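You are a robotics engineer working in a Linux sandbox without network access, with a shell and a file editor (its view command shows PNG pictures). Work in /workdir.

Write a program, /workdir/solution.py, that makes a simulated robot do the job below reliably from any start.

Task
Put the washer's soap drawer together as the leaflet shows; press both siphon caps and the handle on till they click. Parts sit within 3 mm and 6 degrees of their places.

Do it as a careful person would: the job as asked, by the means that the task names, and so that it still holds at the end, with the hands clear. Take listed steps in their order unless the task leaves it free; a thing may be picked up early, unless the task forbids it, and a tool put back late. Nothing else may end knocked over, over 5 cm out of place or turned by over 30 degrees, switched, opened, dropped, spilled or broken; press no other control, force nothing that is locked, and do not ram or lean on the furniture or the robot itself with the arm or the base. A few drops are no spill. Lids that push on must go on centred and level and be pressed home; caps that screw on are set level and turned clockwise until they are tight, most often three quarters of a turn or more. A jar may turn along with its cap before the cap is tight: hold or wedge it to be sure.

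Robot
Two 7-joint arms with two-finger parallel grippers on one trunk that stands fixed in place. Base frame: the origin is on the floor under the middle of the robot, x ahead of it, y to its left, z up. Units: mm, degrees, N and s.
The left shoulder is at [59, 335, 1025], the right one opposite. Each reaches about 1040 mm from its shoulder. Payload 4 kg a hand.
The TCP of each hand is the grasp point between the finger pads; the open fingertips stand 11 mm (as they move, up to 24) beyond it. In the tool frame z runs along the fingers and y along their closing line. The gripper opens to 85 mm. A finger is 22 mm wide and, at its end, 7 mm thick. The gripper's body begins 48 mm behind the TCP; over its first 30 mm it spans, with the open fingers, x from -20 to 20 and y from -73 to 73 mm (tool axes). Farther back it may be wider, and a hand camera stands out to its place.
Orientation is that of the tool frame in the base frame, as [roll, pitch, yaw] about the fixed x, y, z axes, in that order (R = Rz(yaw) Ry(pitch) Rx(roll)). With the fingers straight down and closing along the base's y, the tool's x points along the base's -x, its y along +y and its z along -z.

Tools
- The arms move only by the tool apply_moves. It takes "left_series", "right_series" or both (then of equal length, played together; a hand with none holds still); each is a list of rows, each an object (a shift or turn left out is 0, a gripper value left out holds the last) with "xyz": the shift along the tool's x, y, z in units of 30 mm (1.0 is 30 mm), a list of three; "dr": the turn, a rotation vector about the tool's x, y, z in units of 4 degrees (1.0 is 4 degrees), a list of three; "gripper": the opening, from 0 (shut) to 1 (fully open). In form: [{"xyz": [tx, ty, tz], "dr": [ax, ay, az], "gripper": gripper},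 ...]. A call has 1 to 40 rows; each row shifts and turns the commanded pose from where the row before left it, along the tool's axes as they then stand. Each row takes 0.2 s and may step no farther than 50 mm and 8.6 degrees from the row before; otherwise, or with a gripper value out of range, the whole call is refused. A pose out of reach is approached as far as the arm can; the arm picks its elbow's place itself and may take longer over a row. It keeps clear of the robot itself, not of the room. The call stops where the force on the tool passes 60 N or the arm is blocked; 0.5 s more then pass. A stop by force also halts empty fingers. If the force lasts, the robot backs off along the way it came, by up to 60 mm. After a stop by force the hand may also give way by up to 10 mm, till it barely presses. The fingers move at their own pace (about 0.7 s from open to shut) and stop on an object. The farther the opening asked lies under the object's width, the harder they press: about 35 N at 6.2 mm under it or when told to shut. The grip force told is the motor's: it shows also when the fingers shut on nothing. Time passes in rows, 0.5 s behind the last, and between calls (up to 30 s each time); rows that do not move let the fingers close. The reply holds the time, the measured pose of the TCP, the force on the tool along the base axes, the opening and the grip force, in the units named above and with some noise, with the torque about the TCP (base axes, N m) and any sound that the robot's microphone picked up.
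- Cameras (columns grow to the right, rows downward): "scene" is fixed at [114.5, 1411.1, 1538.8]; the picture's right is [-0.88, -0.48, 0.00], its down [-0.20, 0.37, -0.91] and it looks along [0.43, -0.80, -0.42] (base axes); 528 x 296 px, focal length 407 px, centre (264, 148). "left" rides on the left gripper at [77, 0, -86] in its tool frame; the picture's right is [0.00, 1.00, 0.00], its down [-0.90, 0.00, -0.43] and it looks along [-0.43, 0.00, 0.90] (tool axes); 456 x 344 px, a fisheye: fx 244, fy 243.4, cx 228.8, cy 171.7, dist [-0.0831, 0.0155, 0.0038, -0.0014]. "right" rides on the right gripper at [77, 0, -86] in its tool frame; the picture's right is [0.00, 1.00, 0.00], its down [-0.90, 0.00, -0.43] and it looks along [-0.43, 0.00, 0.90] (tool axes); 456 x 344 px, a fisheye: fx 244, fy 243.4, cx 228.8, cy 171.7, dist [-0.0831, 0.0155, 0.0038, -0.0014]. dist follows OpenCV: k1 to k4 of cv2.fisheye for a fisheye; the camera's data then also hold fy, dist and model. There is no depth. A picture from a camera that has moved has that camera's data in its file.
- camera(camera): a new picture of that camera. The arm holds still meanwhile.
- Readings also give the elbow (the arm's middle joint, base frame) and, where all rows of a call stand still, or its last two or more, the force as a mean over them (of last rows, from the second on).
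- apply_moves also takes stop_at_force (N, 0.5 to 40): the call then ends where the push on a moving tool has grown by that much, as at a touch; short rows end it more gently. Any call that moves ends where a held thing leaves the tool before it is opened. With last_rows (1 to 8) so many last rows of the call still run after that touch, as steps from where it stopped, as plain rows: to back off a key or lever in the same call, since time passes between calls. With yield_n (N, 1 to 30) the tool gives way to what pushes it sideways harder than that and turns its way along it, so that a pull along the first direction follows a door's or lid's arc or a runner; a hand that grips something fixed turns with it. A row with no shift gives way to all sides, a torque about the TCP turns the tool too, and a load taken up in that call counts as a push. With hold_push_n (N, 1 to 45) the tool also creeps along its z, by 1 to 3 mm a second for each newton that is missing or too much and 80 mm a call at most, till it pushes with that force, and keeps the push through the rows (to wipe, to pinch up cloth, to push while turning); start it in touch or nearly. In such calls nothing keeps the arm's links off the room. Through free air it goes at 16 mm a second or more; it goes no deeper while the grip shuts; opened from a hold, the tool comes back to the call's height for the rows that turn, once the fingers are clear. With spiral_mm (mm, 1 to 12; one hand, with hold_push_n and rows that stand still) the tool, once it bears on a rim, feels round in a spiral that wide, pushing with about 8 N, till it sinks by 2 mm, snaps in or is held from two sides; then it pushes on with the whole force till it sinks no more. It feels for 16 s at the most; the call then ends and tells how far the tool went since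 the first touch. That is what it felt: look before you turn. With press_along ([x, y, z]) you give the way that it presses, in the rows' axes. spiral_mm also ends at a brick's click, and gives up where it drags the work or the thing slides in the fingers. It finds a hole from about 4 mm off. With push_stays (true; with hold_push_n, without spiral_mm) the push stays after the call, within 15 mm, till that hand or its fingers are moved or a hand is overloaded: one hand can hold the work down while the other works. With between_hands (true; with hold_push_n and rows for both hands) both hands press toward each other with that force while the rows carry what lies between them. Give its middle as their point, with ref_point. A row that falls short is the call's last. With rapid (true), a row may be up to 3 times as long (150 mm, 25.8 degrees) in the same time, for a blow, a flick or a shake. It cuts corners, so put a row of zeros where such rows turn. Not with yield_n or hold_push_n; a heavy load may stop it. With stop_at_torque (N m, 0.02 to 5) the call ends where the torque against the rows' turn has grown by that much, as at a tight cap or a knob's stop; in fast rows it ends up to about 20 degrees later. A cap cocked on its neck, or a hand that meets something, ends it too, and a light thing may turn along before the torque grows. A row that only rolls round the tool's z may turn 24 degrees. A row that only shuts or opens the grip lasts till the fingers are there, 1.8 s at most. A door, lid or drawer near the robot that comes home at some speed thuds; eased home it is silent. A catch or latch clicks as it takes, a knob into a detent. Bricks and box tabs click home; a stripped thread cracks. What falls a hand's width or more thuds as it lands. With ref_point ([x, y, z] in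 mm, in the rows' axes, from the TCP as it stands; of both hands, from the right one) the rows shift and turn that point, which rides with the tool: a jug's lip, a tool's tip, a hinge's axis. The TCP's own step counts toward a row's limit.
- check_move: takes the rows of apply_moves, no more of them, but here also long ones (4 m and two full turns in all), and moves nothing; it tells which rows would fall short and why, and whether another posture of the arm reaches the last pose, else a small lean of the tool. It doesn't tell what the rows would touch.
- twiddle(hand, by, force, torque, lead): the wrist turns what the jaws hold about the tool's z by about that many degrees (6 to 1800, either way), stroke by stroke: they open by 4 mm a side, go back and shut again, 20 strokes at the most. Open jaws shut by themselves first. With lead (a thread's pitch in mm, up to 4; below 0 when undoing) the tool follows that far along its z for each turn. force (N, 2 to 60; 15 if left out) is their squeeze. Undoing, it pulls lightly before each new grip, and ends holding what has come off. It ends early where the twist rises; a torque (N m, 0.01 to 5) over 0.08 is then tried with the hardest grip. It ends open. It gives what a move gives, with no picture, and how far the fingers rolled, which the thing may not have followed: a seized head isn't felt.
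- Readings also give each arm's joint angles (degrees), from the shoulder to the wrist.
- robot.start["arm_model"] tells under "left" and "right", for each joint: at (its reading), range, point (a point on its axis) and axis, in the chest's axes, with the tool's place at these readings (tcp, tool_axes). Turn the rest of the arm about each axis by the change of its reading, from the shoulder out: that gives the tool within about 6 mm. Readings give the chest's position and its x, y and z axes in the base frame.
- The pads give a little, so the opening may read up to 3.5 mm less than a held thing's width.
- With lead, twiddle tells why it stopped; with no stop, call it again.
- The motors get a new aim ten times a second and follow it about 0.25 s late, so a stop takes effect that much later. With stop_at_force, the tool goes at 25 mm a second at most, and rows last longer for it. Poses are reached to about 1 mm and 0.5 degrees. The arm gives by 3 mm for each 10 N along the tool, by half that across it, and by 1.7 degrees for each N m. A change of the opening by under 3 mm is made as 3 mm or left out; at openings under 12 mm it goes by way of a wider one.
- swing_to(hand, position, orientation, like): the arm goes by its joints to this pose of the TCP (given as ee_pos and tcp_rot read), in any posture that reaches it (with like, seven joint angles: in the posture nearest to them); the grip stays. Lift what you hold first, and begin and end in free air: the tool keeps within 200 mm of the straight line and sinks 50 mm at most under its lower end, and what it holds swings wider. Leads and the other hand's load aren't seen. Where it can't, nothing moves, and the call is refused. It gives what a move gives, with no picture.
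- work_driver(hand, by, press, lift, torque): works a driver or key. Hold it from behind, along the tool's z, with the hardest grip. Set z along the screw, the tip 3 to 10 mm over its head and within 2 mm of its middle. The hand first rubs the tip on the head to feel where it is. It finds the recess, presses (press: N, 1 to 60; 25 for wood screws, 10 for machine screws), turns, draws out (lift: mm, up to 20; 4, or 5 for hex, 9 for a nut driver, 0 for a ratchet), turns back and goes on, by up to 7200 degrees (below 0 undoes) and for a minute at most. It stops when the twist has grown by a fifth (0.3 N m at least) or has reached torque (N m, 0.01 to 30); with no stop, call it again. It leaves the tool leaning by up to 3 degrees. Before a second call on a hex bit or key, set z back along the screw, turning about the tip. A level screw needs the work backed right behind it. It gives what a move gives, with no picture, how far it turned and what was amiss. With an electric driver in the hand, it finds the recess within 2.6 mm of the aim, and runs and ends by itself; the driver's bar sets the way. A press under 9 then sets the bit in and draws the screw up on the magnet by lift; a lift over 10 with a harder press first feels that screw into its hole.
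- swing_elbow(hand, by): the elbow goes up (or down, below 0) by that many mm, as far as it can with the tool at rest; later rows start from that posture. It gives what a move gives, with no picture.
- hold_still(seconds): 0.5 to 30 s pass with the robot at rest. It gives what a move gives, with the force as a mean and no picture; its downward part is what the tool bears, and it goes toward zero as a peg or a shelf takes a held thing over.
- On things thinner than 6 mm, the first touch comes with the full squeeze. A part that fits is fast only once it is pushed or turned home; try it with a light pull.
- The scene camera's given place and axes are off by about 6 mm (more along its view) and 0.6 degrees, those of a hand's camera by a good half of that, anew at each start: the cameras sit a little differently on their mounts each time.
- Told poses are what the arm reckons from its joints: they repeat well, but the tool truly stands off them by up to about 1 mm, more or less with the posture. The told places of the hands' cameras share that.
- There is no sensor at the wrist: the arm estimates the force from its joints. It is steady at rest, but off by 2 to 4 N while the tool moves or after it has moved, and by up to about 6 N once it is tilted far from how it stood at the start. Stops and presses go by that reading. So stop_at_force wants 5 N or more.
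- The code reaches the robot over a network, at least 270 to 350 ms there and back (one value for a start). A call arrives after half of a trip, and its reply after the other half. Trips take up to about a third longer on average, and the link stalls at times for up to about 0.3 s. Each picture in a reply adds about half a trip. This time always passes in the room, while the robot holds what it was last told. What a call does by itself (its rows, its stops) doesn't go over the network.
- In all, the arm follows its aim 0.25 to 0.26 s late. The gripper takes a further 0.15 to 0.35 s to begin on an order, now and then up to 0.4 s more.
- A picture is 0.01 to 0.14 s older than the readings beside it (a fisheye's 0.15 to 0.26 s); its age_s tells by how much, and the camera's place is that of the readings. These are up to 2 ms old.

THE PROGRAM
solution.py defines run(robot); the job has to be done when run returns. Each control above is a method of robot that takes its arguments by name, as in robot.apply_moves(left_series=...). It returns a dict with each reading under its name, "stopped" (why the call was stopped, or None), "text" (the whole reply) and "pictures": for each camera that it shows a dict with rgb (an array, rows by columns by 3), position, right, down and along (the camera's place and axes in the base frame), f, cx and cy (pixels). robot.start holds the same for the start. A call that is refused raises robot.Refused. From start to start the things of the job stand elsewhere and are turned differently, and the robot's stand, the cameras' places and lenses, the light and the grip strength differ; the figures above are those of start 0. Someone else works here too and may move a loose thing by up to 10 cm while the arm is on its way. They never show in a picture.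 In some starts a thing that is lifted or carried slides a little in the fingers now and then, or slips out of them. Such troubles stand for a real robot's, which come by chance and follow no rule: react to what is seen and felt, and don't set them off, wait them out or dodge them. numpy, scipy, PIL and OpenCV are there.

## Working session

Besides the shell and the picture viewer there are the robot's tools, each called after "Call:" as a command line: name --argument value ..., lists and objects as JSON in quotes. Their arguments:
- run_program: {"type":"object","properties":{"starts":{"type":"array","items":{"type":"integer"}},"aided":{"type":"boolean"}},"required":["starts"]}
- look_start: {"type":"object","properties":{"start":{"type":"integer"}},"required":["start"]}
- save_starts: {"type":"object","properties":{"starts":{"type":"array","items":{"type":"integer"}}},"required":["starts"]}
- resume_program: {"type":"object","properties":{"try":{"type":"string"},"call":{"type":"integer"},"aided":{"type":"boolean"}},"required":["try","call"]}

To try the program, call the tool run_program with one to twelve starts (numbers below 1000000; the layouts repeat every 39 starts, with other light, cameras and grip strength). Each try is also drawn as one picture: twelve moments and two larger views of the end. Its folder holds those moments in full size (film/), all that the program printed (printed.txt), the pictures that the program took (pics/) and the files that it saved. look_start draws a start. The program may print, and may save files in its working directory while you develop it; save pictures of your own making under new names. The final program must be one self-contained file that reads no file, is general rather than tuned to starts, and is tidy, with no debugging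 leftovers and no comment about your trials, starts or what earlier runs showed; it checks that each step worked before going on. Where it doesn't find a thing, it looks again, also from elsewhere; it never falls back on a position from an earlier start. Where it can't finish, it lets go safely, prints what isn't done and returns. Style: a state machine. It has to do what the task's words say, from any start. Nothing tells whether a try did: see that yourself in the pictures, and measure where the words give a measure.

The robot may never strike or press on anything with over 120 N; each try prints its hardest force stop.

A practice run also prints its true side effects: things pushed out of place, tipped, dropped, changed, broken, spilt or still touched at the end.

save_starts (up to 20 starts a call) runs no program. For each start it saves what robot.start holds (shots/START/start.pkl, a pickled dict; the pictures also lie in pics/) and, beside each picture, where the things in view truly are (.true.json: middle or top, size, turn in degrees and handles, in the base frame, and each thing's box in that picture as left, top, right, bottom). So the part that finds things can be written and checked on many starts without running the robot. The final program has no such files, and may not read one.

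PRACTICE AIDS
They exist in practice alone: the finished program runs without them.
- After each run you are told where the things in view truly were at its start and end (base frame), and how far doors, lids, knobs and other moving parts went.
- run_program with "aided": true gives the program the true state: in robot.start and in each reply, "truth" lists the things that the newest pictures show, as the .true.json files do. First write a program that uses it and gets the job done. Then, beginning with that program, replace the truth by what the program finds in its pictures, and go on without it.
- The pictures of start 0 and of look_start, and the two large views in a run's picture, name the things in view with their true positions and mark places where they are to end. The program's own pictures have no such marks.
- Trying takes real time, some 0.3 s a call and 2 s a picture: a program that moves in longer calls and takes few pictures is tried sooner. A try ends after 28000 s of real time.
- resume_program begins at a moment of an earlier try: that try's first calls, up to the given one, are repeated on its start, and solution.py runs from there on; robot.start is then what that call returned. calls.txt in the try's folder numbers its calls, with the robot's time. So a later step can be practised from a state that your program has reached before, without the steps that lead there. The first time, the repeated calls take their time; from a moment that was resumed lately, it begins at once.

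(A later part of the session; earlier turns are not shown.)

```bash
cd /workdir; cat src/60_bench*
```

```text
# ------------------------------------------------------------------ the work place

GAZES = unit(np.array([(across, up, 1) for across in (0, -0.35, 0.35) for up in (-0.1, -0.4)]) @ EYE[:3, :3].T)
STANCES = np.array([turn(heading(azimuth), tilt) @ turn(Z, yaw) @ turn(Y, 180)
                    for tilt in (0, 12, 24, 36, 46, 56) for azimuth in range(0, 360, 30 if tilt else 360)
                    for yaw in range(0, 360, 15)])
GROUND_SIZE = (TABLE.high - TABLE.low)[:2].astype(int)


@lru_cache(maxsize=60)
def tops(shape, place):
    """The squares of the ground's map that a shape at a place (as bytes) stands over, and its height there."""
    body, eye = Body(shape, np.frombuffer(place).reshape(4, 4)), 1e6 * Z
    flat = np.clip(carry(body.pose, shape.hull)[:, :2], 0, GROUND_SIZE - 1).astype(int)
    window = tuple(slice(low, high + 1) for low, high in zip(flat.min(0), flat.max(0)))
    rays = unit(np.moveaxis(np.mgrid[window + (slice(1),)], 0, -1) - eye)[:, :, 0]
    return window, eye[2] + body.entry(eye, rays.reshape(-1, 3)).reshape(rays.shape[:2]) * rays[..., 2]


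class Ground:
    """The height of all that stands on the table, for each square millimetre: what a loose part rests on."""

    def __init__(self, board, bodies):
        self.frame = board @ pose(TABLE.low * (1, 1, 0))
        heights = np.full(GROUND_SIZE, TABLE.high[2], np.float32)
        for body in bodies:
            window, top = tops(body.shape, (inverse(self.frame) @ body.pose).tobytes())
            heights[window] = np.maximum(heights[window], top)
        self.lean, self.fat = cv2.erode(heights, np.ones((4, 4))), cv2.dilate(heights, np.ones((7, 7)))

    def lifts(self, shape, poses):
        """How far each pose of a shape would have to rise to rest on it, at the least and at the most."""
        local, points = inverse(self.frame) @ poses, np.vstack([shape.creases[0][::3], shape.skin[0][::17]])
        points = points @ local[:, :3, :3].transpose(0, 2, 1) + local[:, None, :3, 3]
        x, y = np.clip(np.round(points[..., :2]).astype(int), 0, GROUND_SIZE - 1).transpose(2, 0, 1)
        return [(heights[x, y] - points[..., 2]).max(1) for heights in (self.lean, self.fat)]

    def misfit(self, shape, poses):
        """How far each pose is sunk into it (above 0) or floats over it (below 0)."""
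        return np.clip(0, *self.lifts(shape, poses))

    def settle(self, shape, poses):
        poses = np.array(poses)
        poses[:, 2, 3] += self.lifts(shape, poses)[0]
        return poses


def cheapest_first(choices, surcharge, most):
    """Yields choices, given as (cost, ...), by their whole cost.  The surcharge, which is None for
    a choice that will not do, is slow to work out; that is done for the likeliest few only."""
    priced = []
    for index in np.argsort([choice[0] for choice in choices]):
        cost, *choice = choices[index]
        while priced and priced[0][0] <= cost:
            yield choices[heapq.heappop(priced)[1]][1:]
        extra = surcharge(*choice)
        if extra is not None:
            heapq.heappush(priced, (cost + extra, index))
            most -= 1
        if most == 0:
            break
    yield from (choices[index][1:] for _, index in sorted(priced))


class Bench:
    """What is known of the work place, and how the hands get about in it."""

    def __init__(self, robot):
        self.robot, self.readings = robot, dict(robot.start)
        self.arms = [Arm(robot, name, self.readings) for name in ("left", "right")]
        self.board, self.table, self.racks = Body(BOARD, None), Body(TABLE, None), Body(RACKS, None, "black")
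        self.shell, self.leaflet = Body(SHELL, None, "grey"), Body(LEAFLET, None, "any")
        self.surrounds, self.parts = Body(SURROUNDS, None), kit(self.shell)
        self.unrest, self.random = 0, np.random.default_rng(0)

    def lay_out(self, board):
        self.board.pose = self.table.pose = self.racks.pose = self.surrounds.pose = board

    def on_board(self, x, y, z=0.0):
        return carry(self.board.pose, (x, y, z))

    def things(self, *but):
        """Everything whose place is known, but for these."""
        bodies = [self.board, self.table, self.racks, self.shell, self.leaflet] + self.parts
        return [body for body in bodies if body.pose is not None and body not in but]

    def obstacles(self, *but):
        return self.things(*but) + [self.surrounds]

    def other(self, arm):
        return self.arms[arm is self.arms[0]]

    def view(self, reply, arm):
        return View(reply["pictures"][arm.name], arm, arm.tool, [arm.hand] + self.other(arm).limbs)

    def look(self, arm):
        self.readings.update(self.robot.camera(camera=arm.name))
        return self.view(self.readings, arm)

    def room(self, arm, tool, bodies, enough=14.0):
        """How far the hand, with what it holds, would be from these bodies at a pose."""
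        points = arm.hand.shape.hull[::1 if enough < 15 else 4]
        if arm.load:
            points = np.vstack([points, carry(inverse(arm.hold), arm.load.shape.hull)])
        return clearance(carry(tool, points), bodies, enough)

    def crowded(self, arm, tool, margin=0.0):
        """Whether an arm would come too near the other one at a tool pose."""
        other = self.other(arm)
        return (cdist(arm.bones(tool), other.bones(other.aim)).min() < 135 + margin
                or self.room(arm, tool, other.limbs, 31 + margin) < 30 + margin)

    def route(self, arm, goal, alone=False):
        """A clear way from where the tool is to a pose in free air, or None."""
        start, bodies = arm.aim, self.obstacles(arm.load)
        needed = min(self.room(arm, start, bodies), self.room(arm, goal, bodies)) - 1.5
        least_slack = min(arm.slack([start, goal]).min(), 0) - 5
        for rise, aside in itertools.product((0, 30, 65, 110, 170), (0 * X, -0.8 * X, 1.5 * arm.side * Y)):
            level = max(start[2, 3], goal[2, 3]) + rise
            raised = [pose(aside * rise + (level - end[2, 3]) * Z) @ end for end in (start, goal)]
            for corners in ([start, goal], [start] + raised + [goal])[rise > 0:]:
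                poses = arm.sweep(corners)
                if arm.slack(poses).min() > least_slack and all(
                        self.room(arm, tool, bodies) > needed and (alone or not self.crowded(arm, tool, -15))
                        for tool in poses[::2] + poses[1::2]):
                    return poses
        return None

    def travel(self, arm, goal):
        """Takes the tool to a pose in free air; the other hand makes way if it has to."""
        other = self.other(arm)
        poses = self.route(arm, goal, alone=not other.load)
        if not poses:
            raise Trouble(f"there is no clear way for the {arm.name} hand")
        if not other.load and any(self.crowded(arm, tool, 40) for tool in poses[::-1]):
            self.park(other)
        arm.move(poses)

    def park(self, arm):
        goal = shift(380, 560 * arm.side, self.board.pose[2, 3] + 290) @ turn(Z, 150 * arm.side) @ turn(Y, 180)
        if apart(arm.aim, goal)[0] > 20:
            poses = self.route(arm, goal)
            if not poses:
                raise Trouble(f"the {arm.name} hand cannot get out of the way")
            arm.move(poses)

    def let_go(self, arm, gap, way_back):
        """Opens the fingers a little, draws them off what they stand round, and opens them wide above it."""
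        arm.load, arm.way_back = None, way_back
        if way_back is not None:
            arm.open_round(arm.opening, gap)
            arm.move([way_back], step=12)
            arm.way_back = None
        if arm.opening < FULL_OPENING - 3:
            arm.follow([shift(z=max(self.board.pose[2, 3] + 125 - arm.aim[2, 3], 0)) @ arm.aim])
            arm.set_fingers(FULL_OPENING)

    def blocker(self, part):
        """A loose part that lies where this one has to go, or None."""
        way = np.vstack([carry(part.place @ step, part.shape.hull) for step in [np.eye(4)] + part.entry_path()])
        loose = [other for other in self.parts if other is not part and not other.fitted and other.pose is not None]
        return next((other for other in loose if clearance(way, [other], 5.0) < 4), None)

    def vantages(self, arms, points, wishes, distance, subject):
        """Arms and tool poses that show the points from about one of the wished-for sides, the best first."""
        busy = [body for arm in self.arms if arm.load for body in arm.limbs]
        crowd = cKDTree(np.vstack([carry(body.pose, body.shape.hull[::5]) for body in busy + [self.shell]]))
        choices = []
        for arm, (rank, gaze), extra in itertools.product(arms, enumerate(GAZES), (0, 35, 70, 110)):
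            toward = -STANCES[:, :3, :3] @ gaze
            off_wish = np.degrees(np.arccos(np.clip((toward @ unit(np.array(wishes)).T).max(1), -1, 1)))
            tools, toward, off_wish = STANCES[off_wish < 35], toward[off_wish < 35], off_wish[off_wish < 35]
            tools[:, :3, 3] = points.mean(0) + toward * (distance + extra) - tools[:, :3, :3] @ EYE[:3, 3]
            slack, twist = arm.slack(tools), arm.posture(tools)[3]
            costs = (off_wish + 5 * min(rank, 2) + 0.25 * extra + 15 * (1 + tools[:, 2, 2]) + 0.5 * np.maximum(15 - slack, 0)
                     + 0.03 * arm.trespass(tools) + 0.03 * np.abs(twist - arm.posture(arm.aim)[3])
                     + 0.01 * np.linalg.norm(tools[:, :3, 3] - arm.aim[:3, 3], axis=1))
            hands = arm.hand.shape.hull[::60] @ tools[:, :3, :3].transpose(0, 2, 1) + tools[:, None, :3, 3]
            usable = ((slack > 2) & (hands[..., 2].min(1) > self.board.pose[2, 3] + 25)
                      & np.isinf(crowd.query(hands, distance_upper_bound=32)[0]).all(1))
            choices += [(cost, arm, tool) for cost, tool in zip(costs[usable], tools[usable])]

        def hidden(arm, tool):
            if self.room(arm, tool, self.obstacles(), 20) < 20 or busy and self.crowded(arm, tool):
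                return None
            blinds = self.things(subject) + busy + [Body(arm.hand.shape, tool)]
            return 90 * (1 - in_sight(carry(tool, EYE[:3, 3]), points, blinds).mean())

        return cheapest_first(choices, hidden, 150)

    def look_at(self, points, wishes, distance, arms=None, subject=None):
        """A picture of the points; after setbacks it is taken from another side."""
        free = arms or [arm for arm in self.arms if not arm.load]
        wishes = carry(turn(Z, min(self.unrest, 3) * self.random.uniform(-15, 15)), wishes)
        for arm, tool in itertools.islice(self.vantages(free, points, wishes, distance, subject), 12):
            if self.route(arm, tool, alone=not self.other(arm).load):
                self.travel(arm, tool)
                return self.look(arm)
        raise Trouble("there is no place to look from")

    def patch(self, x, y, z, half_x, half_y, count=5):
        """Points spread over a level patch above the board."""
        steps = np.linspace(-1, 1, count)
        return carry(self.board.pose, [(x + i * half_x, y + j * half_y, z) for i in steps for j in steps])

    def tour(self):
        """Pictures of the whole table."""
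        return [self.look_at(self.patch(*patch), [wish], distance, [arm]) for arm in self.arms[::-1]
                for patch, wish, distance in (((10, arm.side * 270, 0, 120, 80), heading(-90 * arm.side, 85), 310),
                                              ((10, arm.side * 330, 0, 120, 50), heading(90 * arm.side, 62), 290),
                                              ((0, arm.side * 20, 58, 110, 110), Z, 240),
                                              ((55, -20, 58, 70, 120), heading(90 * arm.side, 52), 230),
                                              ((55, -20, 58, 70, 120), heading(180, 55), 210))]

    # ---- measuring things

    def find_kit(self, views):
        """Sets the cameras' places and colours, and the places of the board, the shell and the leaflet."""
        pads = Body(OPEN_PADS, np.eye(4))
        pad_views = [view_of_pads([view for view in views if view.arm is arm]) for arm in self.arms]
        for view in pad_views:
            find_mount(view, pads)
        fit_edges([silhouette(view, "wood") for view in views], {self.board: play(15, (0.01, 0.01, 3))},
                  [], [self.shell], reaches=(24, 18, 12, 8, 6, 4))
        self.shell.pose = self.board.pose @ SHELL_STANDS
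        fit_edges(views + pad_views, {self.shell: play(3, (0.01, 0.01, 1))}, [pads],
                  reaches=(6, 5, 4, 3, 2, 2, 1.5, 1.5), mounts=True)
        if support(views, self.shell, [])[0] < 0.62:
            raise Trouble("the drawer's shell is not plain to see")
        self.lay_out(self.shell.pose @ inverse(SHELL_STANDS))
        for view in views:
            view.casts.clear()
        floor = self.patch(*SHELL_STANDS[:2, 3], FLOOR + 0.5, 55, 100, 12)
        for arm in self.arms:
            tones = np.vstack([sample(view.rgb, view.project(floor)[None])[0][view.sees(floor, [self.shell])]
                               for view in views if view.arm is arm])
            tint = tones[np.argsort(tones.sum(1))[:len(tones) // 3]].mean(0)
            arm.white = tint / tint.mean() * np.median(tones)
        places = [self.board.pose @ shift(x, y) @ LEAFLET_STANDS for x in (0, 7) for y in range(-140, 100, 4)]
        self.leaflet.pose = max(places, key=lambda place: support(views, Body(LEAFLET, place), [self.shell])[0])

    def ground(self, *but):
        return Ground(self.board.pose, self.things(self.table, *but))

    def follow_shell(self, views, free=()):
        """Measures the shell again, with the free bodies; the parts that are in it go along."""
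        before, free = self.shell.pose, {self.shell: play((1, 1.5, 0.5), (0.05, 0.05, 0.3)), **dict(free)}
        fit_edges(views, free, [], self.things(*free), reaches=(5, 4, 3, 2, 1.5, 1.5))
        for part in self.parts:
            if part.fitted and part not in free:
                part.pose = self.shell.pose @ inverse(before) @ part.pose

    def borne_out(self, part, views):
        """How well the edges in the pictures bear out a part's pose (1 at best)."""
        share, count = support(views, part, self.things(part))
        return share * min(count / 40, 1)

    def gauge(self, part, views, slack):
        """Measures a part and what it goes on in the same pictures; tells how well they bear the part out."""
        self.follow_shell(views, {part: slack, **({} if part.base is self.shell else {part.base: play(0.7, 0.5)})})
        return self.borne_out(part, views)

    def gauge_load(self, arm, views):
        """Measures how a part sits in the fingers, in which it may have slid and swung."""
        part, others, found = arm.load, self.things(arm.load), []
        slack = play((3, 0.7, 3), (1.5, 5, 1.5), arm.tool[:3, :3])
        for x, z, swing in sorted(itertools.product((0, -5, 5), (0, 5, -5, 10), (0, -8, 8, -16, 16)), key=np.linalg.norm):
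            part.pose = arm.tool @ nudge((x, 0, z, 0, swing, 0)) @ inverse(arm.hold)
            fit_edges(views, {part: slack}, [], others, reaches=(5, 4, 3, 2, 1.5, 1.5))
            found.append((self.borne_out(part, views), part.pose))
            if found[-1][0] > 0.72:
                break
        part.pose = max(found, key=lambda result: result[0])[1]
        if self.gauge(part, views, slack) < 0.5:
            raise Trouble(f"the {part.name} is not plain to see in the fingers")
        arm.hold = inverse(part.pose) @ arm.tool


class Search:
    """Looks for one part in some pictures."""

    def __init__(self, bench, part, views):
        self.bench, self.part, self.ground = bench, part, bench.ground(part)
        self.evidence = [view.evidence(part.colour, bench.table, bench.things(part)) for view in views]

    def watching(self, point):
        """The evidence of the pictures that were taken near a point and face it."""
        return [seen for seen in self.evidence if np.linalg.norm(seen.view.eye - point) < 450
                and seen.view.sees(point[None], [])[0]]

    def patches(self):
        """The middles of the biggest patches of the part's colour."""
        xs, ys = np.arange(TABLE.low[0], 300, 4.0), np.arange(TABLE.low[1], TABLE.high[1], 4.0)
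        heights, size = (10, 35, 60), self.part.shape.size
        plans = np.array([cv2.GaussianBlur(sum(
            overhead(view, np.maximum(likeness, 0), self.bench.board.pose @ shift(z=height), xs, ys)
            for view, likeness, _ in self.evidence), (0, 0), size / 28) * (1 - height / 200) for height in heights])
        for _ in range(4):
            level, row, column = np.unravel_index(plans.argmax(), plans.shape)
            if plans.max() > 0.08:
                yield self.bench.on_board(xs[row], ys[column], heights[level])
            plans[:, np.hypot(xs[:, None] - xs[row], ys - ys[column]) < size / 2] = 0

    def merit(self, evidence, poses):
        """How well poses cover the part's colour, and rest low on what is under them."""
        shape = self.part.shape
        right, wrong = coverage(evidence, shape, poses)
        height = (poses @ np.r_[shape.middle, 1])[:, 2] - self.bench.board.pose[2, 3]
        return right - wrong - 0.002 * height - 0.02 * np.minimum(np.abs(self.ground.misfit(shape, poses)), 15)

    def resting(self, spot, merit):
        """The best poses near a spot in which the part lies flat."""
        shape, settle = self.part.shape, partial(self.ground.settle, self.part.shape)
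        for rest in self.part.rests:
            poses = settle([pose(spot) @ turn(Z, yaw) @ rest @ pose(-shape.middle) for yaw in range(0, 360, 15)])
            first = merit(poses).argmax()
            for best in poses[[first, (first + 12) % 24]]:
                for spreads in ((shape.size / 9, shape.size / 9, 0, 0, 0, 14), (2, 2, 0, 5, 5, 3)):
                    best = climb(merit, best, spreads, shape.middle, settle=settle)
                yield best

    def leaning(self, spot, merit):
        """The best poses near a spot in which the part lies anyhow."""
        shape, random = self.part.shape, np.random.default_rng(2)
        steps = np.hstack([random.normal(size=(2000, 3)) * shape.size / 12,
                           Rotation.random(2000, random_state=2).as_rotvec(degrees=True)])
        poses = self.ground.settle(shape, pose(spot) @ nudge(steps) @ pose(-shape.middle))
        spreads = np.repeat([shape.size / 12, 14], 3)
        poses = np.array([climb(merit, start, spreads, shape.middle, 5) for start in poses[np.argsort(-merit(poses))[:8]]])
        best = poses[merit(poses).argmax()]
        for axis, degrees in [(X, 0), (X, 180), (Y, 90), (Y, 180), (Y, 270), (Z, 180)]:
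            yield climb(merit, best @ turn(axis, degrees, shape.middle), spreads / 2, shape.middle, 9)

    def guesses(self, way):
        """The five likeliest rough poses of the part."""
        found = []
        for spot in self.patches():
            merit = partial(self.merit, self.watching(spot))
            if self.watching(spot):
                found += [(merit(place[None])[0], place) for place in way(spot, merit)]
        return [place for value, place in sorted(found, key=lambda guess: -guess[0])[:5] if value > 0.03]

    def refine(self, start):
        """Fits the part from a rough pose, and tells how well the pictures bear that out (1 at best)."""
        part, others = self.part, self.bench.things(self.part)
        part.pose = start
        evidence = self.watching(part.middle)
        views = [seen.view for seen in evidence]
        if not views:
            return 0.0
        fit_edges(views, {part: play(3, 5)}, [], others, reaches=(5, 4, 3, 2))
        part.level()
        misfit = self.ground.misfit(part.shape, part.pose[None])[0]
        if abs(misfit) < 6:
            part.pose = shift(z=misfit) @ part.pose
        fit_edges(views, {part: play((2, 2, 0.25), (1, 1, 3))}, [], others, reaches=(3, 2, 1.5, 1.5))
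        right, wrong = (share[0] for share in coverage(evidence, part.shape, part.pose[None]))
        agreement = (right - wrong + 0.01) / (right + wrong + 0.04)
        return self.bench.borne_out(part, views) * np.clip(agreement / 0.5, 0, 1) * (1 if abs(misfit) < 6 else 0.75)

    def bears_out(self):
        """Whether nothing in the pictures speaks against the part's being where it is thought to be."""
        part, views = self.part, [seen.view for seen in self.evidence]
        twin = Body(part.shape, part.pose)
        others = self.bench.things(part)
        fit_edges(views, {twin: play(1.5, 1.5)}, [], others, reaches=(4, 3, 2))
        share, count = support(views, twin, others)
        right, wrong = coverage(self.evidence, part.shape, twin.pose[None])
        return (share > 0.4 or count < 25) and wrong[0] < right[0] + 0.05

    def confirm(self):
        """Whether the part lies about as it was thought to; it is then measured."""
        before = self.part.pose
        if self.refine(before) > 0.62 and apart(before, self.part.pose)[0] < 12:
            return True
        self.part.pose = before
        return False

    def spot(self):
        """Looks for the part, first where it was; its pose is None if it is not in the pictures."""
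        part, found = self.part, [(0.0, None)]
        if part.pose is not None:
            found.append((self.refine(part.pose), part.pose))
        for way in (self.resting, self.leaning):
            if max(merit for merit, _ in found) < 0.7:
                found += [(self.refine(start), part.pose) for start in self.guesses(way)]
        merit, place = max(found, key=lambda result: result[0])
        part.pose = place if merit > 0.48 else None
        return part.pose is not None
```

```bash
cd /workdir; cat src/70_plans* src/80_job*
```

```text
# ------------------------------------------------------------------ choosing a grip

Plan = namedtuple("Plan", "arm grip gap place final onward", defaults=[None])
FINGER_GAP, APPROACH, STAND_OFF = 5.0, 40.0, 55.0
ANY_WAY_UP = nudge(np.hstack([np.zeros((4000, 3)), Rotation.random(4000, random_state=3).as_rotvec(degrees=True)]))


def open_hand(grip, gap):
    return hand_shape(round(min(grip.width + 2 * gap, FULL_OPENING)))


def finger_room(bench, part, place, grip, gap):
    """The room that the hand has round a part that stands at a place; 0 if it touches the ground."""
    hull, tool = open_hand(grip, gap).hull, place @ grip.hold
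    points = carry(tool, hull)
    if abs(tool[2, 1]) > 0.85 or clearance(points, [bench.board, bench.table], 1.0) < 0.8:
        return 0.0
    points = np.vstack([points, carry(above(tool, APPROACH / 2), hull)])
    return clearance(points, bench.obstacles(part, bench.board, bench.table), 8.0)


def ease(arm, tools, stations=(np.eye(4), shift(z=60)), steepest=62):
    """What it costs to work at these tool poses; it is infinite where the arm cannot."""
    slack = np.min([arm.slack(station @ tools) for station in stations], axis=0)
    tilt = np.degrees(np.arccos(np.clip(-tools[..., 2, 2], -1, 1)))
    cost = 0.6 * np.maximum(22 - slack, 0) + (tilt / 15) ** 2 + 0.02 * arm.trespass(tools)
    return np.where((slack > 0) & (tilt < steepest), cost, np.inf)


class Planner:
    """Finds the shortest way for a part from where it lies to its place."""

    def __init__(self, bench, part):
        self.bench, self.part = bench, part

    def room_here(self, grip):
        """The room that the hand has for a grip on the part, and the gap to leave on either side."""
        room = finger_room(self.bench, self.part, self.part.pose, grip, FINGER_GAP)
        if room > FINGER_GAP / 2:
            return room, FINGER_GAP
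        return min(finger_room(self.bench, self.part, self.part.pose, grip, FINGER_GAP / 2), FINGER_GAP / 2), FINGER_GAP / 2

    def costs_here(self, arm, grips):
        whims = self.bench.random.uniform(0, 5 * self.bench.unrest, len(grips))
        return ease(arm, self.part.pose @ np.array([grip.hold for grip in grips])) + [grip.cost for grip in grips] + whims

    def pairings(self, grips, places, extras, final):
        """Plans that take the part to one of the places in one grip, the cheapest first."""
        room_here = lru_cache(None)(lambda g: self.room_here(grips[g]))
        room_there = lru_cache(None)(
            lambda p, g: finger_room(self.bench, self.part, places[p], grips[g], 0 if final else FINGER_GAP))

        def cramped(arm, p, g):
            if room_here(g)[0] > 1.2 and room_there(p, g) > 1.2:
                return 4 * (16 - room_here(g)[0] - room_there(p, g))
            return None

        choices, stations = [], self.part.stations() if final else (np.eye(4), shift(z=60))
        for arm in self.bench.arms:
            costs = self.costs_here(arm, grips)
            for g in np.flatnonzero(np.isfinite(costs)):
                totals = costs[g] + extras + ease(arm, places @ grips[g].hold, stations)
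                choices += [(totals[p], arm, p, g) for p in np.flatnonzero(np.isfinite(totals))]
        for arm, p, g in cheapest_first(choices, cramped, 1000):
            yield Plan(arm, grips[g], room_here(g)[1], places[p], final)

    def direct(self):
        places = self.part.place @ np.array(self.part.twins)
        return next(self.pairings(self.part.grips(), places, np.zeros(len(places)), True), None)

    def free_spots(self):
        """The middles of the emptiest patches in each half of the board, and the room that they have."""
        bench = self.bench
        points = bench.patch(0, 0, 8, BOARD.high[0] - 40, BOARD.high[1] - 40, 25)
        bodies = bench.things(self.part, bench.board, bench.table) + [Body(PANEL, bench.shell.pose @ shift(0, 155))]
        room = np.min([body.shape.distance(carry(inverse(body.pose), points)) for body in bodies], axis=0)
        for side in (-1, 1) * 4:
            best = np.argmax(room * (side * (points[:, 1] - bench.board.pose[1, 3]) > 0))
            if room[best] > 22:
                yield points[best], room[best]
            room[np.linalg.norm(points - points[best], axis=1) < 45] = 0

    def shifts(self):
        """Plans that put the part down on a free patch of the board."""
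        bench, part, choices = self.bench, self.part, []
        others = bench.things(part, bench.board, bench.table)
        for (spot, room), yaw, (rest, cost) in itertools.product(self.free_spots(), range(0, 360, 30), part.set_downs()):
            place = pose(spot) @ turn(Z, yaw) @ rest @ pose(-part.shape.middle)
            place[2, 3] += bench.board.pose[2, 3] - carry(place, part.shape.hull)[:, 2].min()
            if clearance(carry(place, part.shape.hull), others) > 10:
                choices.append((place, cost + 0.2 * max(60 - room, 0)))
        return self.pairings(part.loose_grips(), *map(np.array, zip(*choices)), False) if choices else iter(())

    def by_stops(self, stops):
        """The first move of a way with so many stops on the board."""
        part, start, tried = self.part, self.part.pose, set()
        if not stops:
            return self.direct() or (self.hand_over() if part.passes else None)
        for plan in self.shifts():
            if plan.place.tobytes() not in tried:
                tried.add(plan.place.tobytes())
                part.pose = plan.place
                onward = part.topples() or any(self.by_stops(fewer) for fewer in range(stops))
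                part.pose = start
                if onward:
                    return plan
                if len(tried) > 4 * stops ** 3:
                    break
        return None

    def meeting(self, giver, first, taker, second):
        """Where in the air both hands can hold the part with these grips, or None."""
        bench, part, giving = self.bench, self.part, Body(open_hand(first, FINGER_GAP), first.hold)
        taking = open_hand(second, FINGER_GAP).hull
        if any(clearance(carry(second.hold @ shift(z=-back), taking), [giving], 31) < room
               for back, room in ((0, 5), (20, 5), (STAND_OFF, 20))):
            return None
        choices = []
        for (spot, room), height in itertools.product(itertools.islice(self.free_spots(), 4), (90, 140)):
            places = pose(spot + height * Z) @ ANY_WAY_UP @ pose(-part.shape.middle)
            tools = [places @ first.hold, places @ second.hold]
            spread = giver.side * (giver.joints(tools[0])[0] - taker.joints(tools[1])[0])[:, 1]
            costs = (ease(giver, tools[0], steepest=95) + ease(taker, tools[1], steepest=95)
                     + 0.1 * (height - room - spread) + np.where(spread > 220, 0, np.inf))
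            choices += [(costs[k], places[k]) for k in np.argsort(costs)[:12] if np.isfinite(costs[k])]
        points = np.vstack([part.shape.hull, carry(first.hold, giving.shape.hull), carry(second.hold, taking)])[::3]
        clear = (place for _, place in sorted(choices, key=lambda choice: choice[0])
                 if clearance(carry(place, points), bench.obstacles(part), 30) > 25)
        return next(clear, None)

    def hand_over(self):
        """A plan that picks the part up anyhow and passes it to the other hand."""
        bench, part, grips = self.bench, self.part, self.part.loose_grips()
        endings = sorted(((ease(arm, part.place @ twin @ grip.hold, part.stations()) + grip.cost,
                           Plan(arm, grip, FINGER_GAP, part.place @ twin, True))
                          for arm, twin, grip in itertools.product(bench.arms, part.twins, part.grips())),
                         key=lambda ending: ending[0])
        endings = [plan for cost, plan in endings[:60]
                   if np.isfinite(cost) and finger_room(bench, part, plan.place, plan.grip, 0) > 1.2]
        choices = [(cost, arm, grip) for arm in bench.arms
                   for cost, grip in zip(self.costs_here(arm, grips), grips) if np.isfinite(cost)]

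        def cramped(arm, grip):
            room = self.room_here(grip)[0]
            return 3 * (8 - room) if room > 1.2 else None

        for giver, grip in cheapest_first(choices, cramped, 24):
            for ending in [plan for plan in endings if plan.arm is not giver][:16]:
                place = self.meeting(giver, grip, ending.arm, ending.grip)
                if place is not None:
                    return Plan(giver, grip, self.room_here(grip)[1], place, False, ending)
        return None

    def best(self):
        return self.by_stops(0) or self.by_stops(1) or self.by_stops(2)

    def prod(self):
        """A plan to push the part home with the shut fingers."""
        return next(self.pairings(self.part.prods(), self.part.pose[None], np.zeros(1), False), None)


# ------------------------------------------------------------------ the job

CLOSE_LOOK, MOST_SETBACKS, MOST_MOVES = 175.0, 10, 14


class Job:
    """The state machine: each state is a method that returns the next one."""

    def __init__(self, robot):
        self.bench = Bench(robot)
        self.part = self.plan = self.arm = None
        self.views, self.surveyed, self.moves, self.fumbles = [], False, 0, 0

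    def run(self):
        state = self.find_board
        while state:
            try:
                state = state()
            except (Trouble, self.bench.robot.Refused) as trouble:
                print(f"{state.__name__}: {trouble}")
                self.bench.unrest += 1
                state = self.recover if self.bench.unrest < MOST_SETBACKS + 5 else None
        missing = [part.name for part in self.bench.parts if not part.fitted]
        print("Not done: " + ", ".join(missing) if missing else "The drawer is put together.")

    @property
    def due(self):
        """The part that comes next in the leaflet."""
        return next((part for part in self.bench.parts if not part.fitted), None)

    @property
    def worn_out(self):
        return self.bench.unrest >= MOST_SETBACKS or self.moves > MOST_MOVES

    # ---- finding the kit

    def find_board(self):
        bench = self.bench
        for arm in bench.arms if bench.unrest else ():
            arm.move([shift(0, 30 * arm.side, 20) @ arm.aim @ turn(Z, 15)])
        self.views += [bench.look(arm) for arm in bench.arms]
        board = find_board(self.views)
        if board is None:
            raise Trouble("the board is not in sight")
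        bench.lay_out(board)
        bench.shell.pose, bench.leaflet.pose = board @ SHELL_STANDS, board @ shift(y=-40) @ LEAFLET_STANDS
        return self.survey

    def survey(self):
        bench, views = self.bench, self.bench.tour()
        bench.find_kit(self.views + views)
        self.views, self.surveyed = views, True
        for part in bench.parts:
            part.pose = None if part.rack is None else bench.board.pose @ part.rack
        return self.take_stock

    def search(self):
        self.views = self.bench.tour()
        return self.take_stock

    def take_stock(self):
        """Finds the loose parts; the big ones, and those whose place is known, go first."""
        loose = [part for part in self.bench.parts if not part.fitted]
        for part in sorted(loose, key=lambda part: (isinstance(part, Handle) or part.pose is None, -len(part.shape.hull))):
            Search(self.bench, part, self.views).spot()
        if self.due.pose is None:
            raise Trouble(f"the {self.due.name} is nowhere to be seen")
        return self.choose_part

    # ---- taking a part

    def choose_part(self):
        """The part that is due, or one that lies in its way."""
        if self.worn_out or self.due is None:
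            return self.finish
        if self.due.pose is None:
            return self.search
        self.part = self.bench.blocker(self.due) or self.due
        self.moves += 1
        return self.find

    def find(self):
        bench, part = self.bench, self.part
        self.views = [bench.look_at(part.marks(), wishes, CLOSE_LOOK, subject=part) for wishes in part.sides()]
        return self.size_up if Search(bench, part, self.views).confirm() else self.look_round

    def look_round(self):
        """Looks from three more sides round the spot where the part should have been."""
        bench, part, spot = self.bench, self.part, self.part.middle
        points = spot + np.array(list(itertools.product((-35, 0, 35), (-35, 0, 35), (0,))))
        self.views += [bench.look_at(points, [heading(azimuth, 60)], 205, subject=part) for azimuth in (180, 70, -70)]
        found = Search(bench, part, self.views).spot()
        return self.size_up if found and np.linalg.norm(part.middle - spot) < 50 else self.choose_part

    def size_up(self):
        bench, part = self.bench, self.part
        if part is not self.due and part is not bench.blocker(self.due):
            return self.choose_part
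        if isinstance(part, Cap) and not part.orient(self.views, bench.things(part)):
            ends = [part.pose[:3, 2] * side + 0.8 * Z for side in (-1, 1)]
            self.views += [bench.look_at(part.marks(), [end], CLOSE_LOOK, subject=part) for end in ends if end[2] > 0]
            if not part.orient(self.views, bench.things(part)) and part.down[2] < -0.8:
                raise Trouble("it is not plain which end of the cap is open")
        if part.engaged() and not (part.clicked and part.in_place()):
            return self.press_home
        return self.done if part.in_place() else self.choose_grip

    def choose_grip(self):
        planner = Planner(self.bench, self.part)
        self.plan = planner.best() if self.part is self.due else next(planner.shifts(), None)
        if self.plan is None:
            raise Trouble(f"there is no way to take the {self.part.name}")
        self.fumbles = 0
        return self.reach

    def reach(self):
        """Brings the open fingers over the part and makes sure that it is still there."""
        bench, part, arm, grip = self.bench, self.part, self.plan.arm, self.plan.grip
        arm.open_round(grip.width, self.plan.gap)
        bench.travel(arm, above(part.pose @ grip.hold, APPROACH))
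        view, before = bench.look(arm), part.pose
        if not Search(bench, part, [view]).bears_out():
            raise Trouble(f"the {part.name} is not where it was")
        Search(bench, part, self.views + [view]).refine(before)
        return self.take

    def take(self):
        bench, part, arm, grip = self.bench, self.part, self.plan.arm, self.plan.grip
        grasp = part.pose @ grip.hold
        arm.trim(above(grasp, APPROACH - 15))
        self.close_on(grasp, above(grasp, APPROACH))
        others = bench.obstacles(part)
        height = next((height for height in (25, 45, 70) if bench.room(arm, above(grasp, height), others) > 4), 90)
        if arm.follow([above(grasp, height)], step=5, stop_at_force=20):
            raise Trouble(f"the {part.name} does not come free")
        return self.carry_on

    def close_on(self, grasp, way_back):
        part, plan, arm = self.part, self.plan, self.plan.arm
        arm.way_back = way_back
        if arm.follow([grasp], step=5, stop_at_force=10):
            raise Trouble(f"the fingers met something on the way to the {part.name}")
        arm.grasp(part, plan.grip.width)
        twin = inverse(part.place) @ plan.place if plan.final else np.eye(4)
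        arm.load, arm.hold, arm.way_back, self.arm = part, twin @ plan.grip.hold, None, arm

    def carry_on(self):
        return self.aim if self.plan.final else self.pass_on if self.plan.onward else self.set_down

    def set_down(self):
        bench, arm = self.bench, self.arm
        down = self.plan.place @ arm.hold
        bench.travel(arm, shift(z=25) @ down)
        arm.trim(shift(z=12) @ down)
        arm.follow([shift(z=-0.5) @ down], step=2, stop_at_force=7)
        bench.let_go(arm, FINGER_GAP, above(arm.aim, APPROACH))
        return self.choose_part

    def pass_on(self):
        """Holds the part out to the other hand, which takes it as it is needed."""
        bench, part, giver, onward = self.bench, self.part, self.arm, self.plan.onward
        taker, hold, plan = onward.arm, onward.grip.hold, self.plan
        bench.travel(giver, plan.place @ giver.hold)
        taker.open_round(onward.grip.width, onward.gap)
        bench.travel(taker, part.pose @ hold @ shift(z=-STAND_OFF))
        bench.gauge_load(giver, [bench.look(arm) for arm in bench.arms])
        way_back = part.pose @ hold @ shift(z=-STAND_OFF)
        taker.trim(part.pose @ hold @ shift(z=-30))
        self.plan = onward
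        try:
            self.close_on(part.pose @ hold, way_back)
        except Trouble:
            self.plan = plan
            raise
        bench.let_go(giver, FINGER_GAP, giver.aim @ shift(z=-STAND_OFF))
        return self.aim

    # ---- putting it in

    def aim(self):
        """Holds the part just before its place and measures how it sits in the fingers."""
        bench, part, arm = self.bench, self.part, self.arm
        bench.travel(arm, part.place @ shift(z=6) @ part.entry_path()[0] @ arm.hold)
        marks = np.vstack([part.marks(25), carry(part.place @ part.entry_path()[-1] @ inverse(part.pose), part.marks(8))])
        bench.gauge_load(arm, [bench.look_at(marks, part.sides_for_aiming(), CLOSE_LOOK, subject=part), bench.look(arm)])
        return self.fit

    def height(self):
        """How far the held part still has to go."""
        return offset(self.part.place, self.part.pose)[2]

    def fit(self):
        part, arm, steps = self.part, self.arm, self.part.entry_path()
        path, clicks = [part.place @ step @ arm.hold for step in steps], arm.clicks
        arm.trim(path[0])
        stopped = arm.follow(path[1:], step=1.5, turn_step=1.5, stop_at_force=12)
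        if not stopped and self.height() < steps[-1][2, 3] + 2.5:
            arm.follow([part.place @ shift(z=-0.5) @ arm.hold], step=3, stop_at_force=14)
        part.clicked = part.clicks and arm.clicks > clicks
        if self.height() > (steps[-1][2, 3] + 1 if part.clicks else 2.8):
            arm.follow([pose(part.place[:3, 2] * (steps[0][2, 3] - self.height())) @ arm.tool], step=4)
            raise Trouble(f"the {part.name} does not go in")
        return self.press if part.clicks and not part.clicked else self.release

    def press(self):
        self.part.clicked = self.arm.push(-self.part.place[:3, 2], 50, self.height() + 2.5)
        return self.release

    def release(self):
        arm = self.arm
        room = finger_room(self.bench, self.part, self.part.place, self.plan.grip._replace(hold=arm.hold), 0)
        self.bench.let_go(arm, np.clip(room - 1, 1.7, FINGER_GAP), above(arm.aim, APPROACH))
        return self.check

    def press_home(self):
        """Pushes a part that has not clicked with the shut fingers."""
        bench, part = self.bench, self.part
        plan = Planner(bench, part).prod()
        if plan is None:
            raise Trouble(f"there is no way to push the {part.name}")
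        arm, ready = plan.arm, part.pose @ plan.grip.hold
        arm.set_fingers(0)
        bench.travel(arm, above(ready, APPROACH))
        arm.way_back = above(ready, APPROACH)
        arm.move([ready], step=5, within=0.9)
        arm.push(-part.place[:3, 2], 52, 20)
        part.clicked = True
        arm.move([ready], step=5)
        bench.let_go(arm, 0, arm.way_back)
        return self.check

    def check(self):
        bench, part = self.bench, self.part
        views = [bench.look(arm) for arm in bench.arms]
        bench.follow_shell(views)
        part.pose = part.place
        if bench.gauge(part, views, play(2, 3)) < 0.5 or not part.in_place():
            raise Trouble(f"the {part.name} is not seen in its place")
        return self.done if part.clicks == part.clicked else self.press_home

    def done(self):
        self.part.fitted = True
        self.bench.unrest = self.moves = 0
        return self.choose_part

    # ---- setbacks and the end

    def recover(self):
        """Frees the hands; a part that is still held is tried again a few times before it is laid aside."""
        bench, self.arm = self.bench, None
        if not self.surveyed:
            return None if self.worn_out else self.find_board if bench.board.pose is None else self.survey
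        for arm in bench.arms:
            if arm.load and arm.holding():
                self.arm = arm
            else:
                if arm.load:
                    arm.load.pose = bench.ground(arm.load).settle(arm.load.shape, [arm.load.pose])[0]
                bench.let_go(arm, 2, arm.way_back)
        if self.arm is None:
            return self.choose_part
        self.fumbles += 1
        return self.lay_aside if self.worn_out or self.fumbles > 4 else self.carry_on

    def lay_aside(self):
        part, arm = self.part, self.arm
        places = [pose(spot - part.middle) @ part.pose for spot, _ in Planner(self.bench, part).free_spots()] + [part.pose]
        places = self.bench.ground(part).settle(part.shape, places)
        costs = ease(arm, places[:-1] @ arm.hold, steepest=100)
        self.plan = self.plan._replace(place=places[np.argmin(np.r_[costs, 1e6])], final=False, onward=None)
        return self.set_down

    def finish(self):
        for arm in self.bench.arms:
            self.bench.park(arm)


def run(robot):
    Job(robot).run()
```

```bash
cd /workdir; cat dev/trace.py dev/resume.py dev/build.py dev/lg dev/ed.py dev/offline.py
```

```text
# ---- debug tracing (development only)
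import pickle, time, os, sys
np.set_printoptions(suppress=True, linewidth=200, precision=2)
_LOG = open('log.txt', 'w'); _REC = []; _JOB = [None]
def log(*a): print(*a, file=_LOG, flush=True)
def _r(x, n=1): return np.round(np.asarray(x, float), n).tolist()
def _wrap(cls, name, after=None, before=None):
    f = getattr(cls, name)
    def g(self, *a, **k):
        c = before(self, *a, **k) if before else None
        r = f(self, *a, **k)
        if after: after(self, r, c, *a, **k)
        return r
    g.__name__ = name; setattr(cls, name, g)
def _snapshot(b):
    return dict(shell=b.shell.pose, leaflet=b.leaflet.pose, board=b.board.pose, parts=[(p.pose, p.fitted) for p in b.parts], mounts=[a.mount for a in b.arms], white=[a.white for a in b.arms],
                loads=[(b.parts.index(a.load), a.hold) if a.load else None for a in b.arms])
import io, base64
_STATES = []; _CALLS = [0]
def _objects(job):
    b = job.bench
    return [job, b, *b.arms, b.board, b.table, b.racks, b.shell, b.leaflet, b.surrounds, *b.parts]
def _freeze(job):
    objs = _objects(job)
    class P(pickle.Pickler):
        def persistent_id(self, o):
            for i, x in enumerate(objs):
                if o is x: return ('obj', i)
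            if isinstance(o, tuple) and hasattr(o, '_fields'): return ('nt', type(o).__name__, tuple(o))
            if isinstance(o, View): return ('none',)
    f = io.BytesIO()
    P(f).dump([{k: v for k, v in vars(o).items() if k not in ('robot', 'readings', 'shape', 'views', 'goal', 'rack', 'base', 'name', 'colour', 'parts', 'arms')} for o in objs])
    return f.getvalue()
def _thaw(job, data):
    objs = _objects(job)
    class U(pickle.Unpickler):
        def persistent_load(self, t):
            return objs[t[1]] if t[0] == 'obj' else globals()[t[1]](*t[2]) if t[0] == 'nt' else None
    for o, d in zip(objs, U(io.BytesIO(data)).load()): vars(o).update(d)
class _Counted:
    def __init__(self, robot): self._r = robot
    def __getattr__(self, k):
        f = getattr(self._r, k)
        if k in ('start', 'Refused'): return f
        def g(*a, **kw):
            _CALLS[0] += 1
            return f(*a, **kw)
        return g
def _state(name):
    def before(job, *a, **k):
        _JOB[0] = job
        _STATES.append((_CALLS[0], name, _freeze(job)))
        log(f"== {name} [{job.part.name if job.part else ''}] t={job.bench.readings['time_s']:.0f} cpu={time.process_time():.0f} views={len(_REC)} call={_CALLS[0]}")
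    return before
for _n, _f in list(vars(Job).items()):
    if callable(_f) and _n not in ('__init__', 'run', 'height', 'close_on', 'carry_on') and not _n.startswith('_'): _wrap(Job, _n, before=_state(_n))
def _view(b, v, c, reply, arm):
    v.index = len(_REC)
    _REC.append(dict(pic=reply['pictures'][arm.name], arm=arm.name, readings={k: x for k, x in reply.items() if k not in ('pictures', 'arm_model')}, snap=_snapshot(b)))
_wrap(Bench, 'view', _view)
def _truth(b, p):
    T = [t for t in b.readings.get('truth') or [] if p.name in t['name']]
    return _r(min([p.middle - t['centre'] for t in T], key=np.linalg.norm)) if T and p.pose is not None else ''
def _rel(b, p): return _r(carry(inverse(b.board.pose), p.middle)) if p.pose is not None else None
_MER = []
_wrap(Search, 'refine', lambda b, r, c, *a: _MER.append(round(float(r), 2)))
def _spot(s, r, c):
    b, p, views = s.bench, s.part, [e.view for e in s.evidence]
    log('  spot', p.name, r, _rel(b, p), _r(p.down, 2) if r else '', _MER[-8:], _truth(b, p), [v.index for v in views][:4]); _MER.clear()
_wrap(Search, 'spot', _spot, lambda *a: _MER.clear()); _wrap(Search, 'confirm', _spot, lambda *a: _MER.clear())
def _gauge(b, r, c, p, views, slack):
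    log('  gauge', p.name, round(float(r), 2), 'moved', _r(offset(c[0], p.pose)), 'to place', _r(offset(p.place, p.pose)), 'shell', _r(offset(c[1], b.shell.pose)), _truth(b, p), [v.index for v in views])
_wrap(Bench, 'gauge', _gauge, lambda b, p, v, s: (next((a.tool @ inverse(a.hold) for a in b.arms if a.load is p), p.pose), b.shell.pose))
_wrap(Cap, 'bore', lambda p, r, c, v, o: log('  bore', v.index, round(float(r), 2)))
def _plan(job, r, c):
    pl = job.plan; t = job.part.pose @ pl.grip.hold; u = pl.place @ pl.grip.hold
    log('  plan', pl.arm.name, 'final' if pl.final else 'pass' if pl.onward else 'shift', 'w', pl.grip.width, 'tilts', _r([angle(t[:3, 2], -Z), angle(u[:3, 2], -Z)], 0), 'slack', _r(pl.arm.slack([t, u]), 0),
        'room', _r([finger_room(job.bench, job.part, job.part.pose, pl.grip, pl.gap), finger_room(job.bench, job.part, pl.place, pl.grip, 0)]), 'to', _r(carry(inverse(job.bench.board.pose), pl.place[:3, 3]), 0))
_wrap(Job, 'choose_grip', _plan)
_wrap(Job, 'reach', lambda job, r, c: (log('  reach', _MER, _r(offset(c, job.part.pose)), _truth(job.bench, job.part)), _MER.clear()), lambda job: (_MER.clear(), job.part.pose)[1])
_NC = [0]
def _call(arm, r, c, rows, **o):
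    t = arm.readings['text']; _NC[0] += 1
    extra = ' | '.join(l for l in t.split('\n') if l and not any(l.startswith(k) for k in ('time_s', 'left_', 'right_', 'chest', 'left joints', 'right joints', 'head pan')))
    if o or r or extra or (len(rows) <= 3 and (arm.load or rows[0].get('gripper') == 0)):
        h = _r(offset(arm.load.place, arm.load.pose)) if arm.load and apart(arm.load.place, arm.load.pose)[0] < 80 else ''
        log('   call', arm.name[0], len(rows), o or '', 'F', _r(arm.reading('force'), 0), 'open', arm.opening, float(arm.reading('grasp_force')), h, r or extra[:200])
_wrap(Arm, 'call', _call)
def _follow(arm, r, c, poses, *a, **k):
    d = apart(arm.tool, poses[-1])
    if (d[0] > 4 or d[1] > 2) and sys._getframe(2).f_code.co_name not in ('press', 'push'):
        log('   short', arm.name, _r(d), 'goal', _r(poses[-1][:3, 3], 0), _r(poses[-1][:3, 2], 2), 'model', _r([x for i, x in enumerate(arm.posture(poses[-1])) if i != 2], 0), 'q', _r(arm.reading('joint angles'), 0), 'elbow', _r(arm.reading('elbow'), 0))
_wrap(Arm, 'follow', _follow)
_print = print
def print(*a, **k):
    _print(*a, **k)
    if 'file' not in k: log('!!', *a)
_run = run
def run(robot):
    robot = _Counted(robot)
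    try:
        if 'RESUME' in globals():
            _CALLS[0] = RESUME[0]; job = Job(robot); _thaw(job, base64.b64decode(RESUME[2])); job.bench.unrest = job.moves = 0
            globals().get('TWEAK', lambda job: None)(job)
            job.find_board = getattr(job, RESUME[1]); job.run()
        else: _run(robot)
    except Exception:
        import traceback; log(traceback.format_exc()); raise
    finally: pickle.dump(_REC, open('views.pkl', 'wb')); pickle.dump(_STATES, open('states.pkl', 'wb'))
"""python3 resume.py RUN CALL STATE [extra.py]: debug build that goes on from that state"""
import sys,glob,pickle,base64,subprocess
run,call,state=sys.argv[1],int(sys.argv[2]),sys.argv[3]
S=[s for s in pickle.load(open(glob.glob('/workdir/runs/*'+run)[0]+'/states.pkl','rb')) if s[0]==call and s[1]==state][-1]
subprocess.run(['python3','build.py','trace.py']+sys.argv[4:])
open('/workdir/solution.py','a').write('\nRESUME=%r\n'%((call,state,base64.b64encode(S[2]).decode()),))
import glob,sys
def source(): return ''.join(open(f).read() for f in sorted(glob.glob('/workdir/src/*.py')))
if __name__=='__main__':
    s=source().rstrip()+'\n'
    open('/workdir/dev/sol.py','w').write(s)
    for f in sys.argv[1:]: s+='\n\n'+open(f).read()
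    open('/workdir/solution.py','w').write(s)
#!/bin/bash
# lg RUN_START [pattern to start from] [width] : compact log
f=$(ls -d /workdir/runs/*$1)/log.txt
sed -n "/${2:-== find}/,\$p" $f | sed 's/head pan, tilt: \[[^]]*\]\( | \)\?//; s/\.0\([],]\)/\1/g; s/the force on the tool changed by as much as was asked.*/FORCE/; s/{.stop_at_force.: \([0-9]*\)}/s\1/' | grep -v "^== \(choose_part\|size_up\|done\|let_go\|recover\|choose_grip\|take\|set_down\|release\)" | grep -v "^   call . [0-9]* s\(10\|20\|7\) F.*[0-9]  *$" | grep -v "^   call . [0-9]*  F.*[0-9]  *$" | cut -c1-${3:-200}
def sub(f,a,b):
    f='/workdir/src/'+f; s=open(f).read(); assert s.count(a)==1,(f,a,s.count(a)); open(f,'w').write(s.replace(a,b))
def between(f,a,b,new):
    """replace from the start of a up to the start of b (b=None: to the end)"""
    f='/workdir/src/'+f; s=open(f).read(); assert s.count(a)==1,(f,a,s.count(a)); i=s.index(a); j=len(s) if b is None else s.index(b,i+1)
    open(f,'w').write(s[:i]+new+s[j:])
import build,pickle,glob,json,time,sys,os
exec(build.source())
def truth(s):
    T={}
    for c in ['scene','left','right']:
        for t in json.load(open(f'/workdir/shots/{s}/pics/000_{c}.true.json'))['things']: T[(t['name'],tuple(t['centre']))]=t
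    return list(T.values())
class Fake:
    def __init__(s,start): s.start=start
def load(d):
    recs=pickle.load(open(d+'/views.pkl','rb'))
    b=Bench(Fake(recs[0]['readings'])); V=[]
    for r in recs:
        b.readings.update(r['readings']); arm=b.arms[r['arm']=='right']
        V.append(b.view({'pictures':{r['arm']:r['pic']}},arm))
    return b,V
def draw(views,bodies,out,cols=3,s=1.4,imgs=None,others=()):
    ims=[]
    for i,v in enumerate(views):
        a=cv2.resize((v.rgb if imgs is None else imgs[i]).astype(np.uint8),None,fx=s,fy=s,interpolation=cv2.INTER_CUBIC)
        for b in bodies:
            p,_=v.edges(b,list(bodies)+list(others))
            for u in v.project(carry(b.pose,p)): cv2.circle(a,tuple(int(x*16) for x in (u+.5)*s-.5),8,(255,0,255),-1,shift=4)
        ims.append(a)
    while len(ims)%cols: ims.append(ims[0]*0)
    cv2.imwrite(out,np.vstack([np.hstack(ims[i:i+cols]) for i in range(0,len(ims),cols)])[:,:,::-1])
DIRS={int(d.split('start')[1]):d for d in sorted(glob.glob('/workdir/runs/00[67]_*')) if len(pickle.load(open(d+'/views.pkl','rb')))>5}
np.set_printoptions(suppress=True,linewidth=200)
def ready(s):
    k=pickle.load(open('/workdir/dev/kit.pkl','rb'))[s]; b,V=load(DIRS[s])
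    b.shell.pose,b.leaflet.pose=k['shell'],k['leaflet']; b.lay_out(b.shell.pose@inverse(SHELL_STANDS))
    for a,m,w in zip(b.arms,k['mounts'],k['white']): a.mount,a.white=m,w
    for v,d in zip(V,k['drift']): v.drift=d
    for p in b.parts:
        if p.rack is not None: p.pose=b.board.pose@p.rack
    return b,V[2:]
def replay(name,i):
    """bench as it stood at view i of a traced run, and all views up to then"""
    d=glob.glob(f'/workdir/runs/*{name}')[0]; recs=pickle.load(open(d+'/views.pkl','rb'))
    b=Bench(Fake(recs[0]['readings'])); V=[]
    for r in recs[:i+1]:
        b.readings.update(r['readings']); arm=b.arms[r['arm']=='right']
        V.append(b.view({'pictures':{r['arm']:r['pic']}},arm))
    k=recs[i]['snap']; b.lay_out(k['board']); b.shell.pose,b.leaflet.pose=k['shell'],k['leaflet']
    for p,(q,f) in zip(b.parts,k['parts']): p.pose,p.fitted=q,f
    for a,m,w,l in zip(b.arms,k['mounts'],k['white'],k['loads']):
        a.mount,a.white,a.aim=m,w,a.tool
        if l: a.load,a.hold=b.parts[l[0]],l[1]
    return b,V
def crop(v,c,half=60,n=400,bodies=(),others=()):
    f=frame_of(c,c-v.eye,-Z+0.01*X); g=np.linspace(-half,half,n)
    P=carry(f,np.stack(np.meshgrid(g,g,[0.]),-1)[:,:,0])
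    im=np.ascontiguousarray(sample(v.rgb,v.project(P),cv2.INTER_CUBIC).clip(0,255).astype(np.uint8))
    e=carry(inverse(f),v.eye)
    for b in bodies:
        p,_=v.edges(b,list(bodies)+list(others)); q=carry(inverse(f)@b.pose,p); q=e+(q-e)*(-e[2]/(q[:,2:]-e[2]))
        for u in (q[:,:2]+half)/(2*half)*(n-1): cv2.circle(im,tuple(int(x*16) for x in u),14,(255,0,255),-1,cv2.LINE_AA,shift=4)
    return im
def sheet(ims,cols=4,out='/workdir/tmp/a.png'):
    ims=list(ims)
    while len(ims)%cols: ims.append(ims[0]*0)
    cv2.imwrite(out,np.vstack([np.hstack(ims[i:i+cols]) for i in range(0,len(ims),cols)])[:,:,::-1])
```

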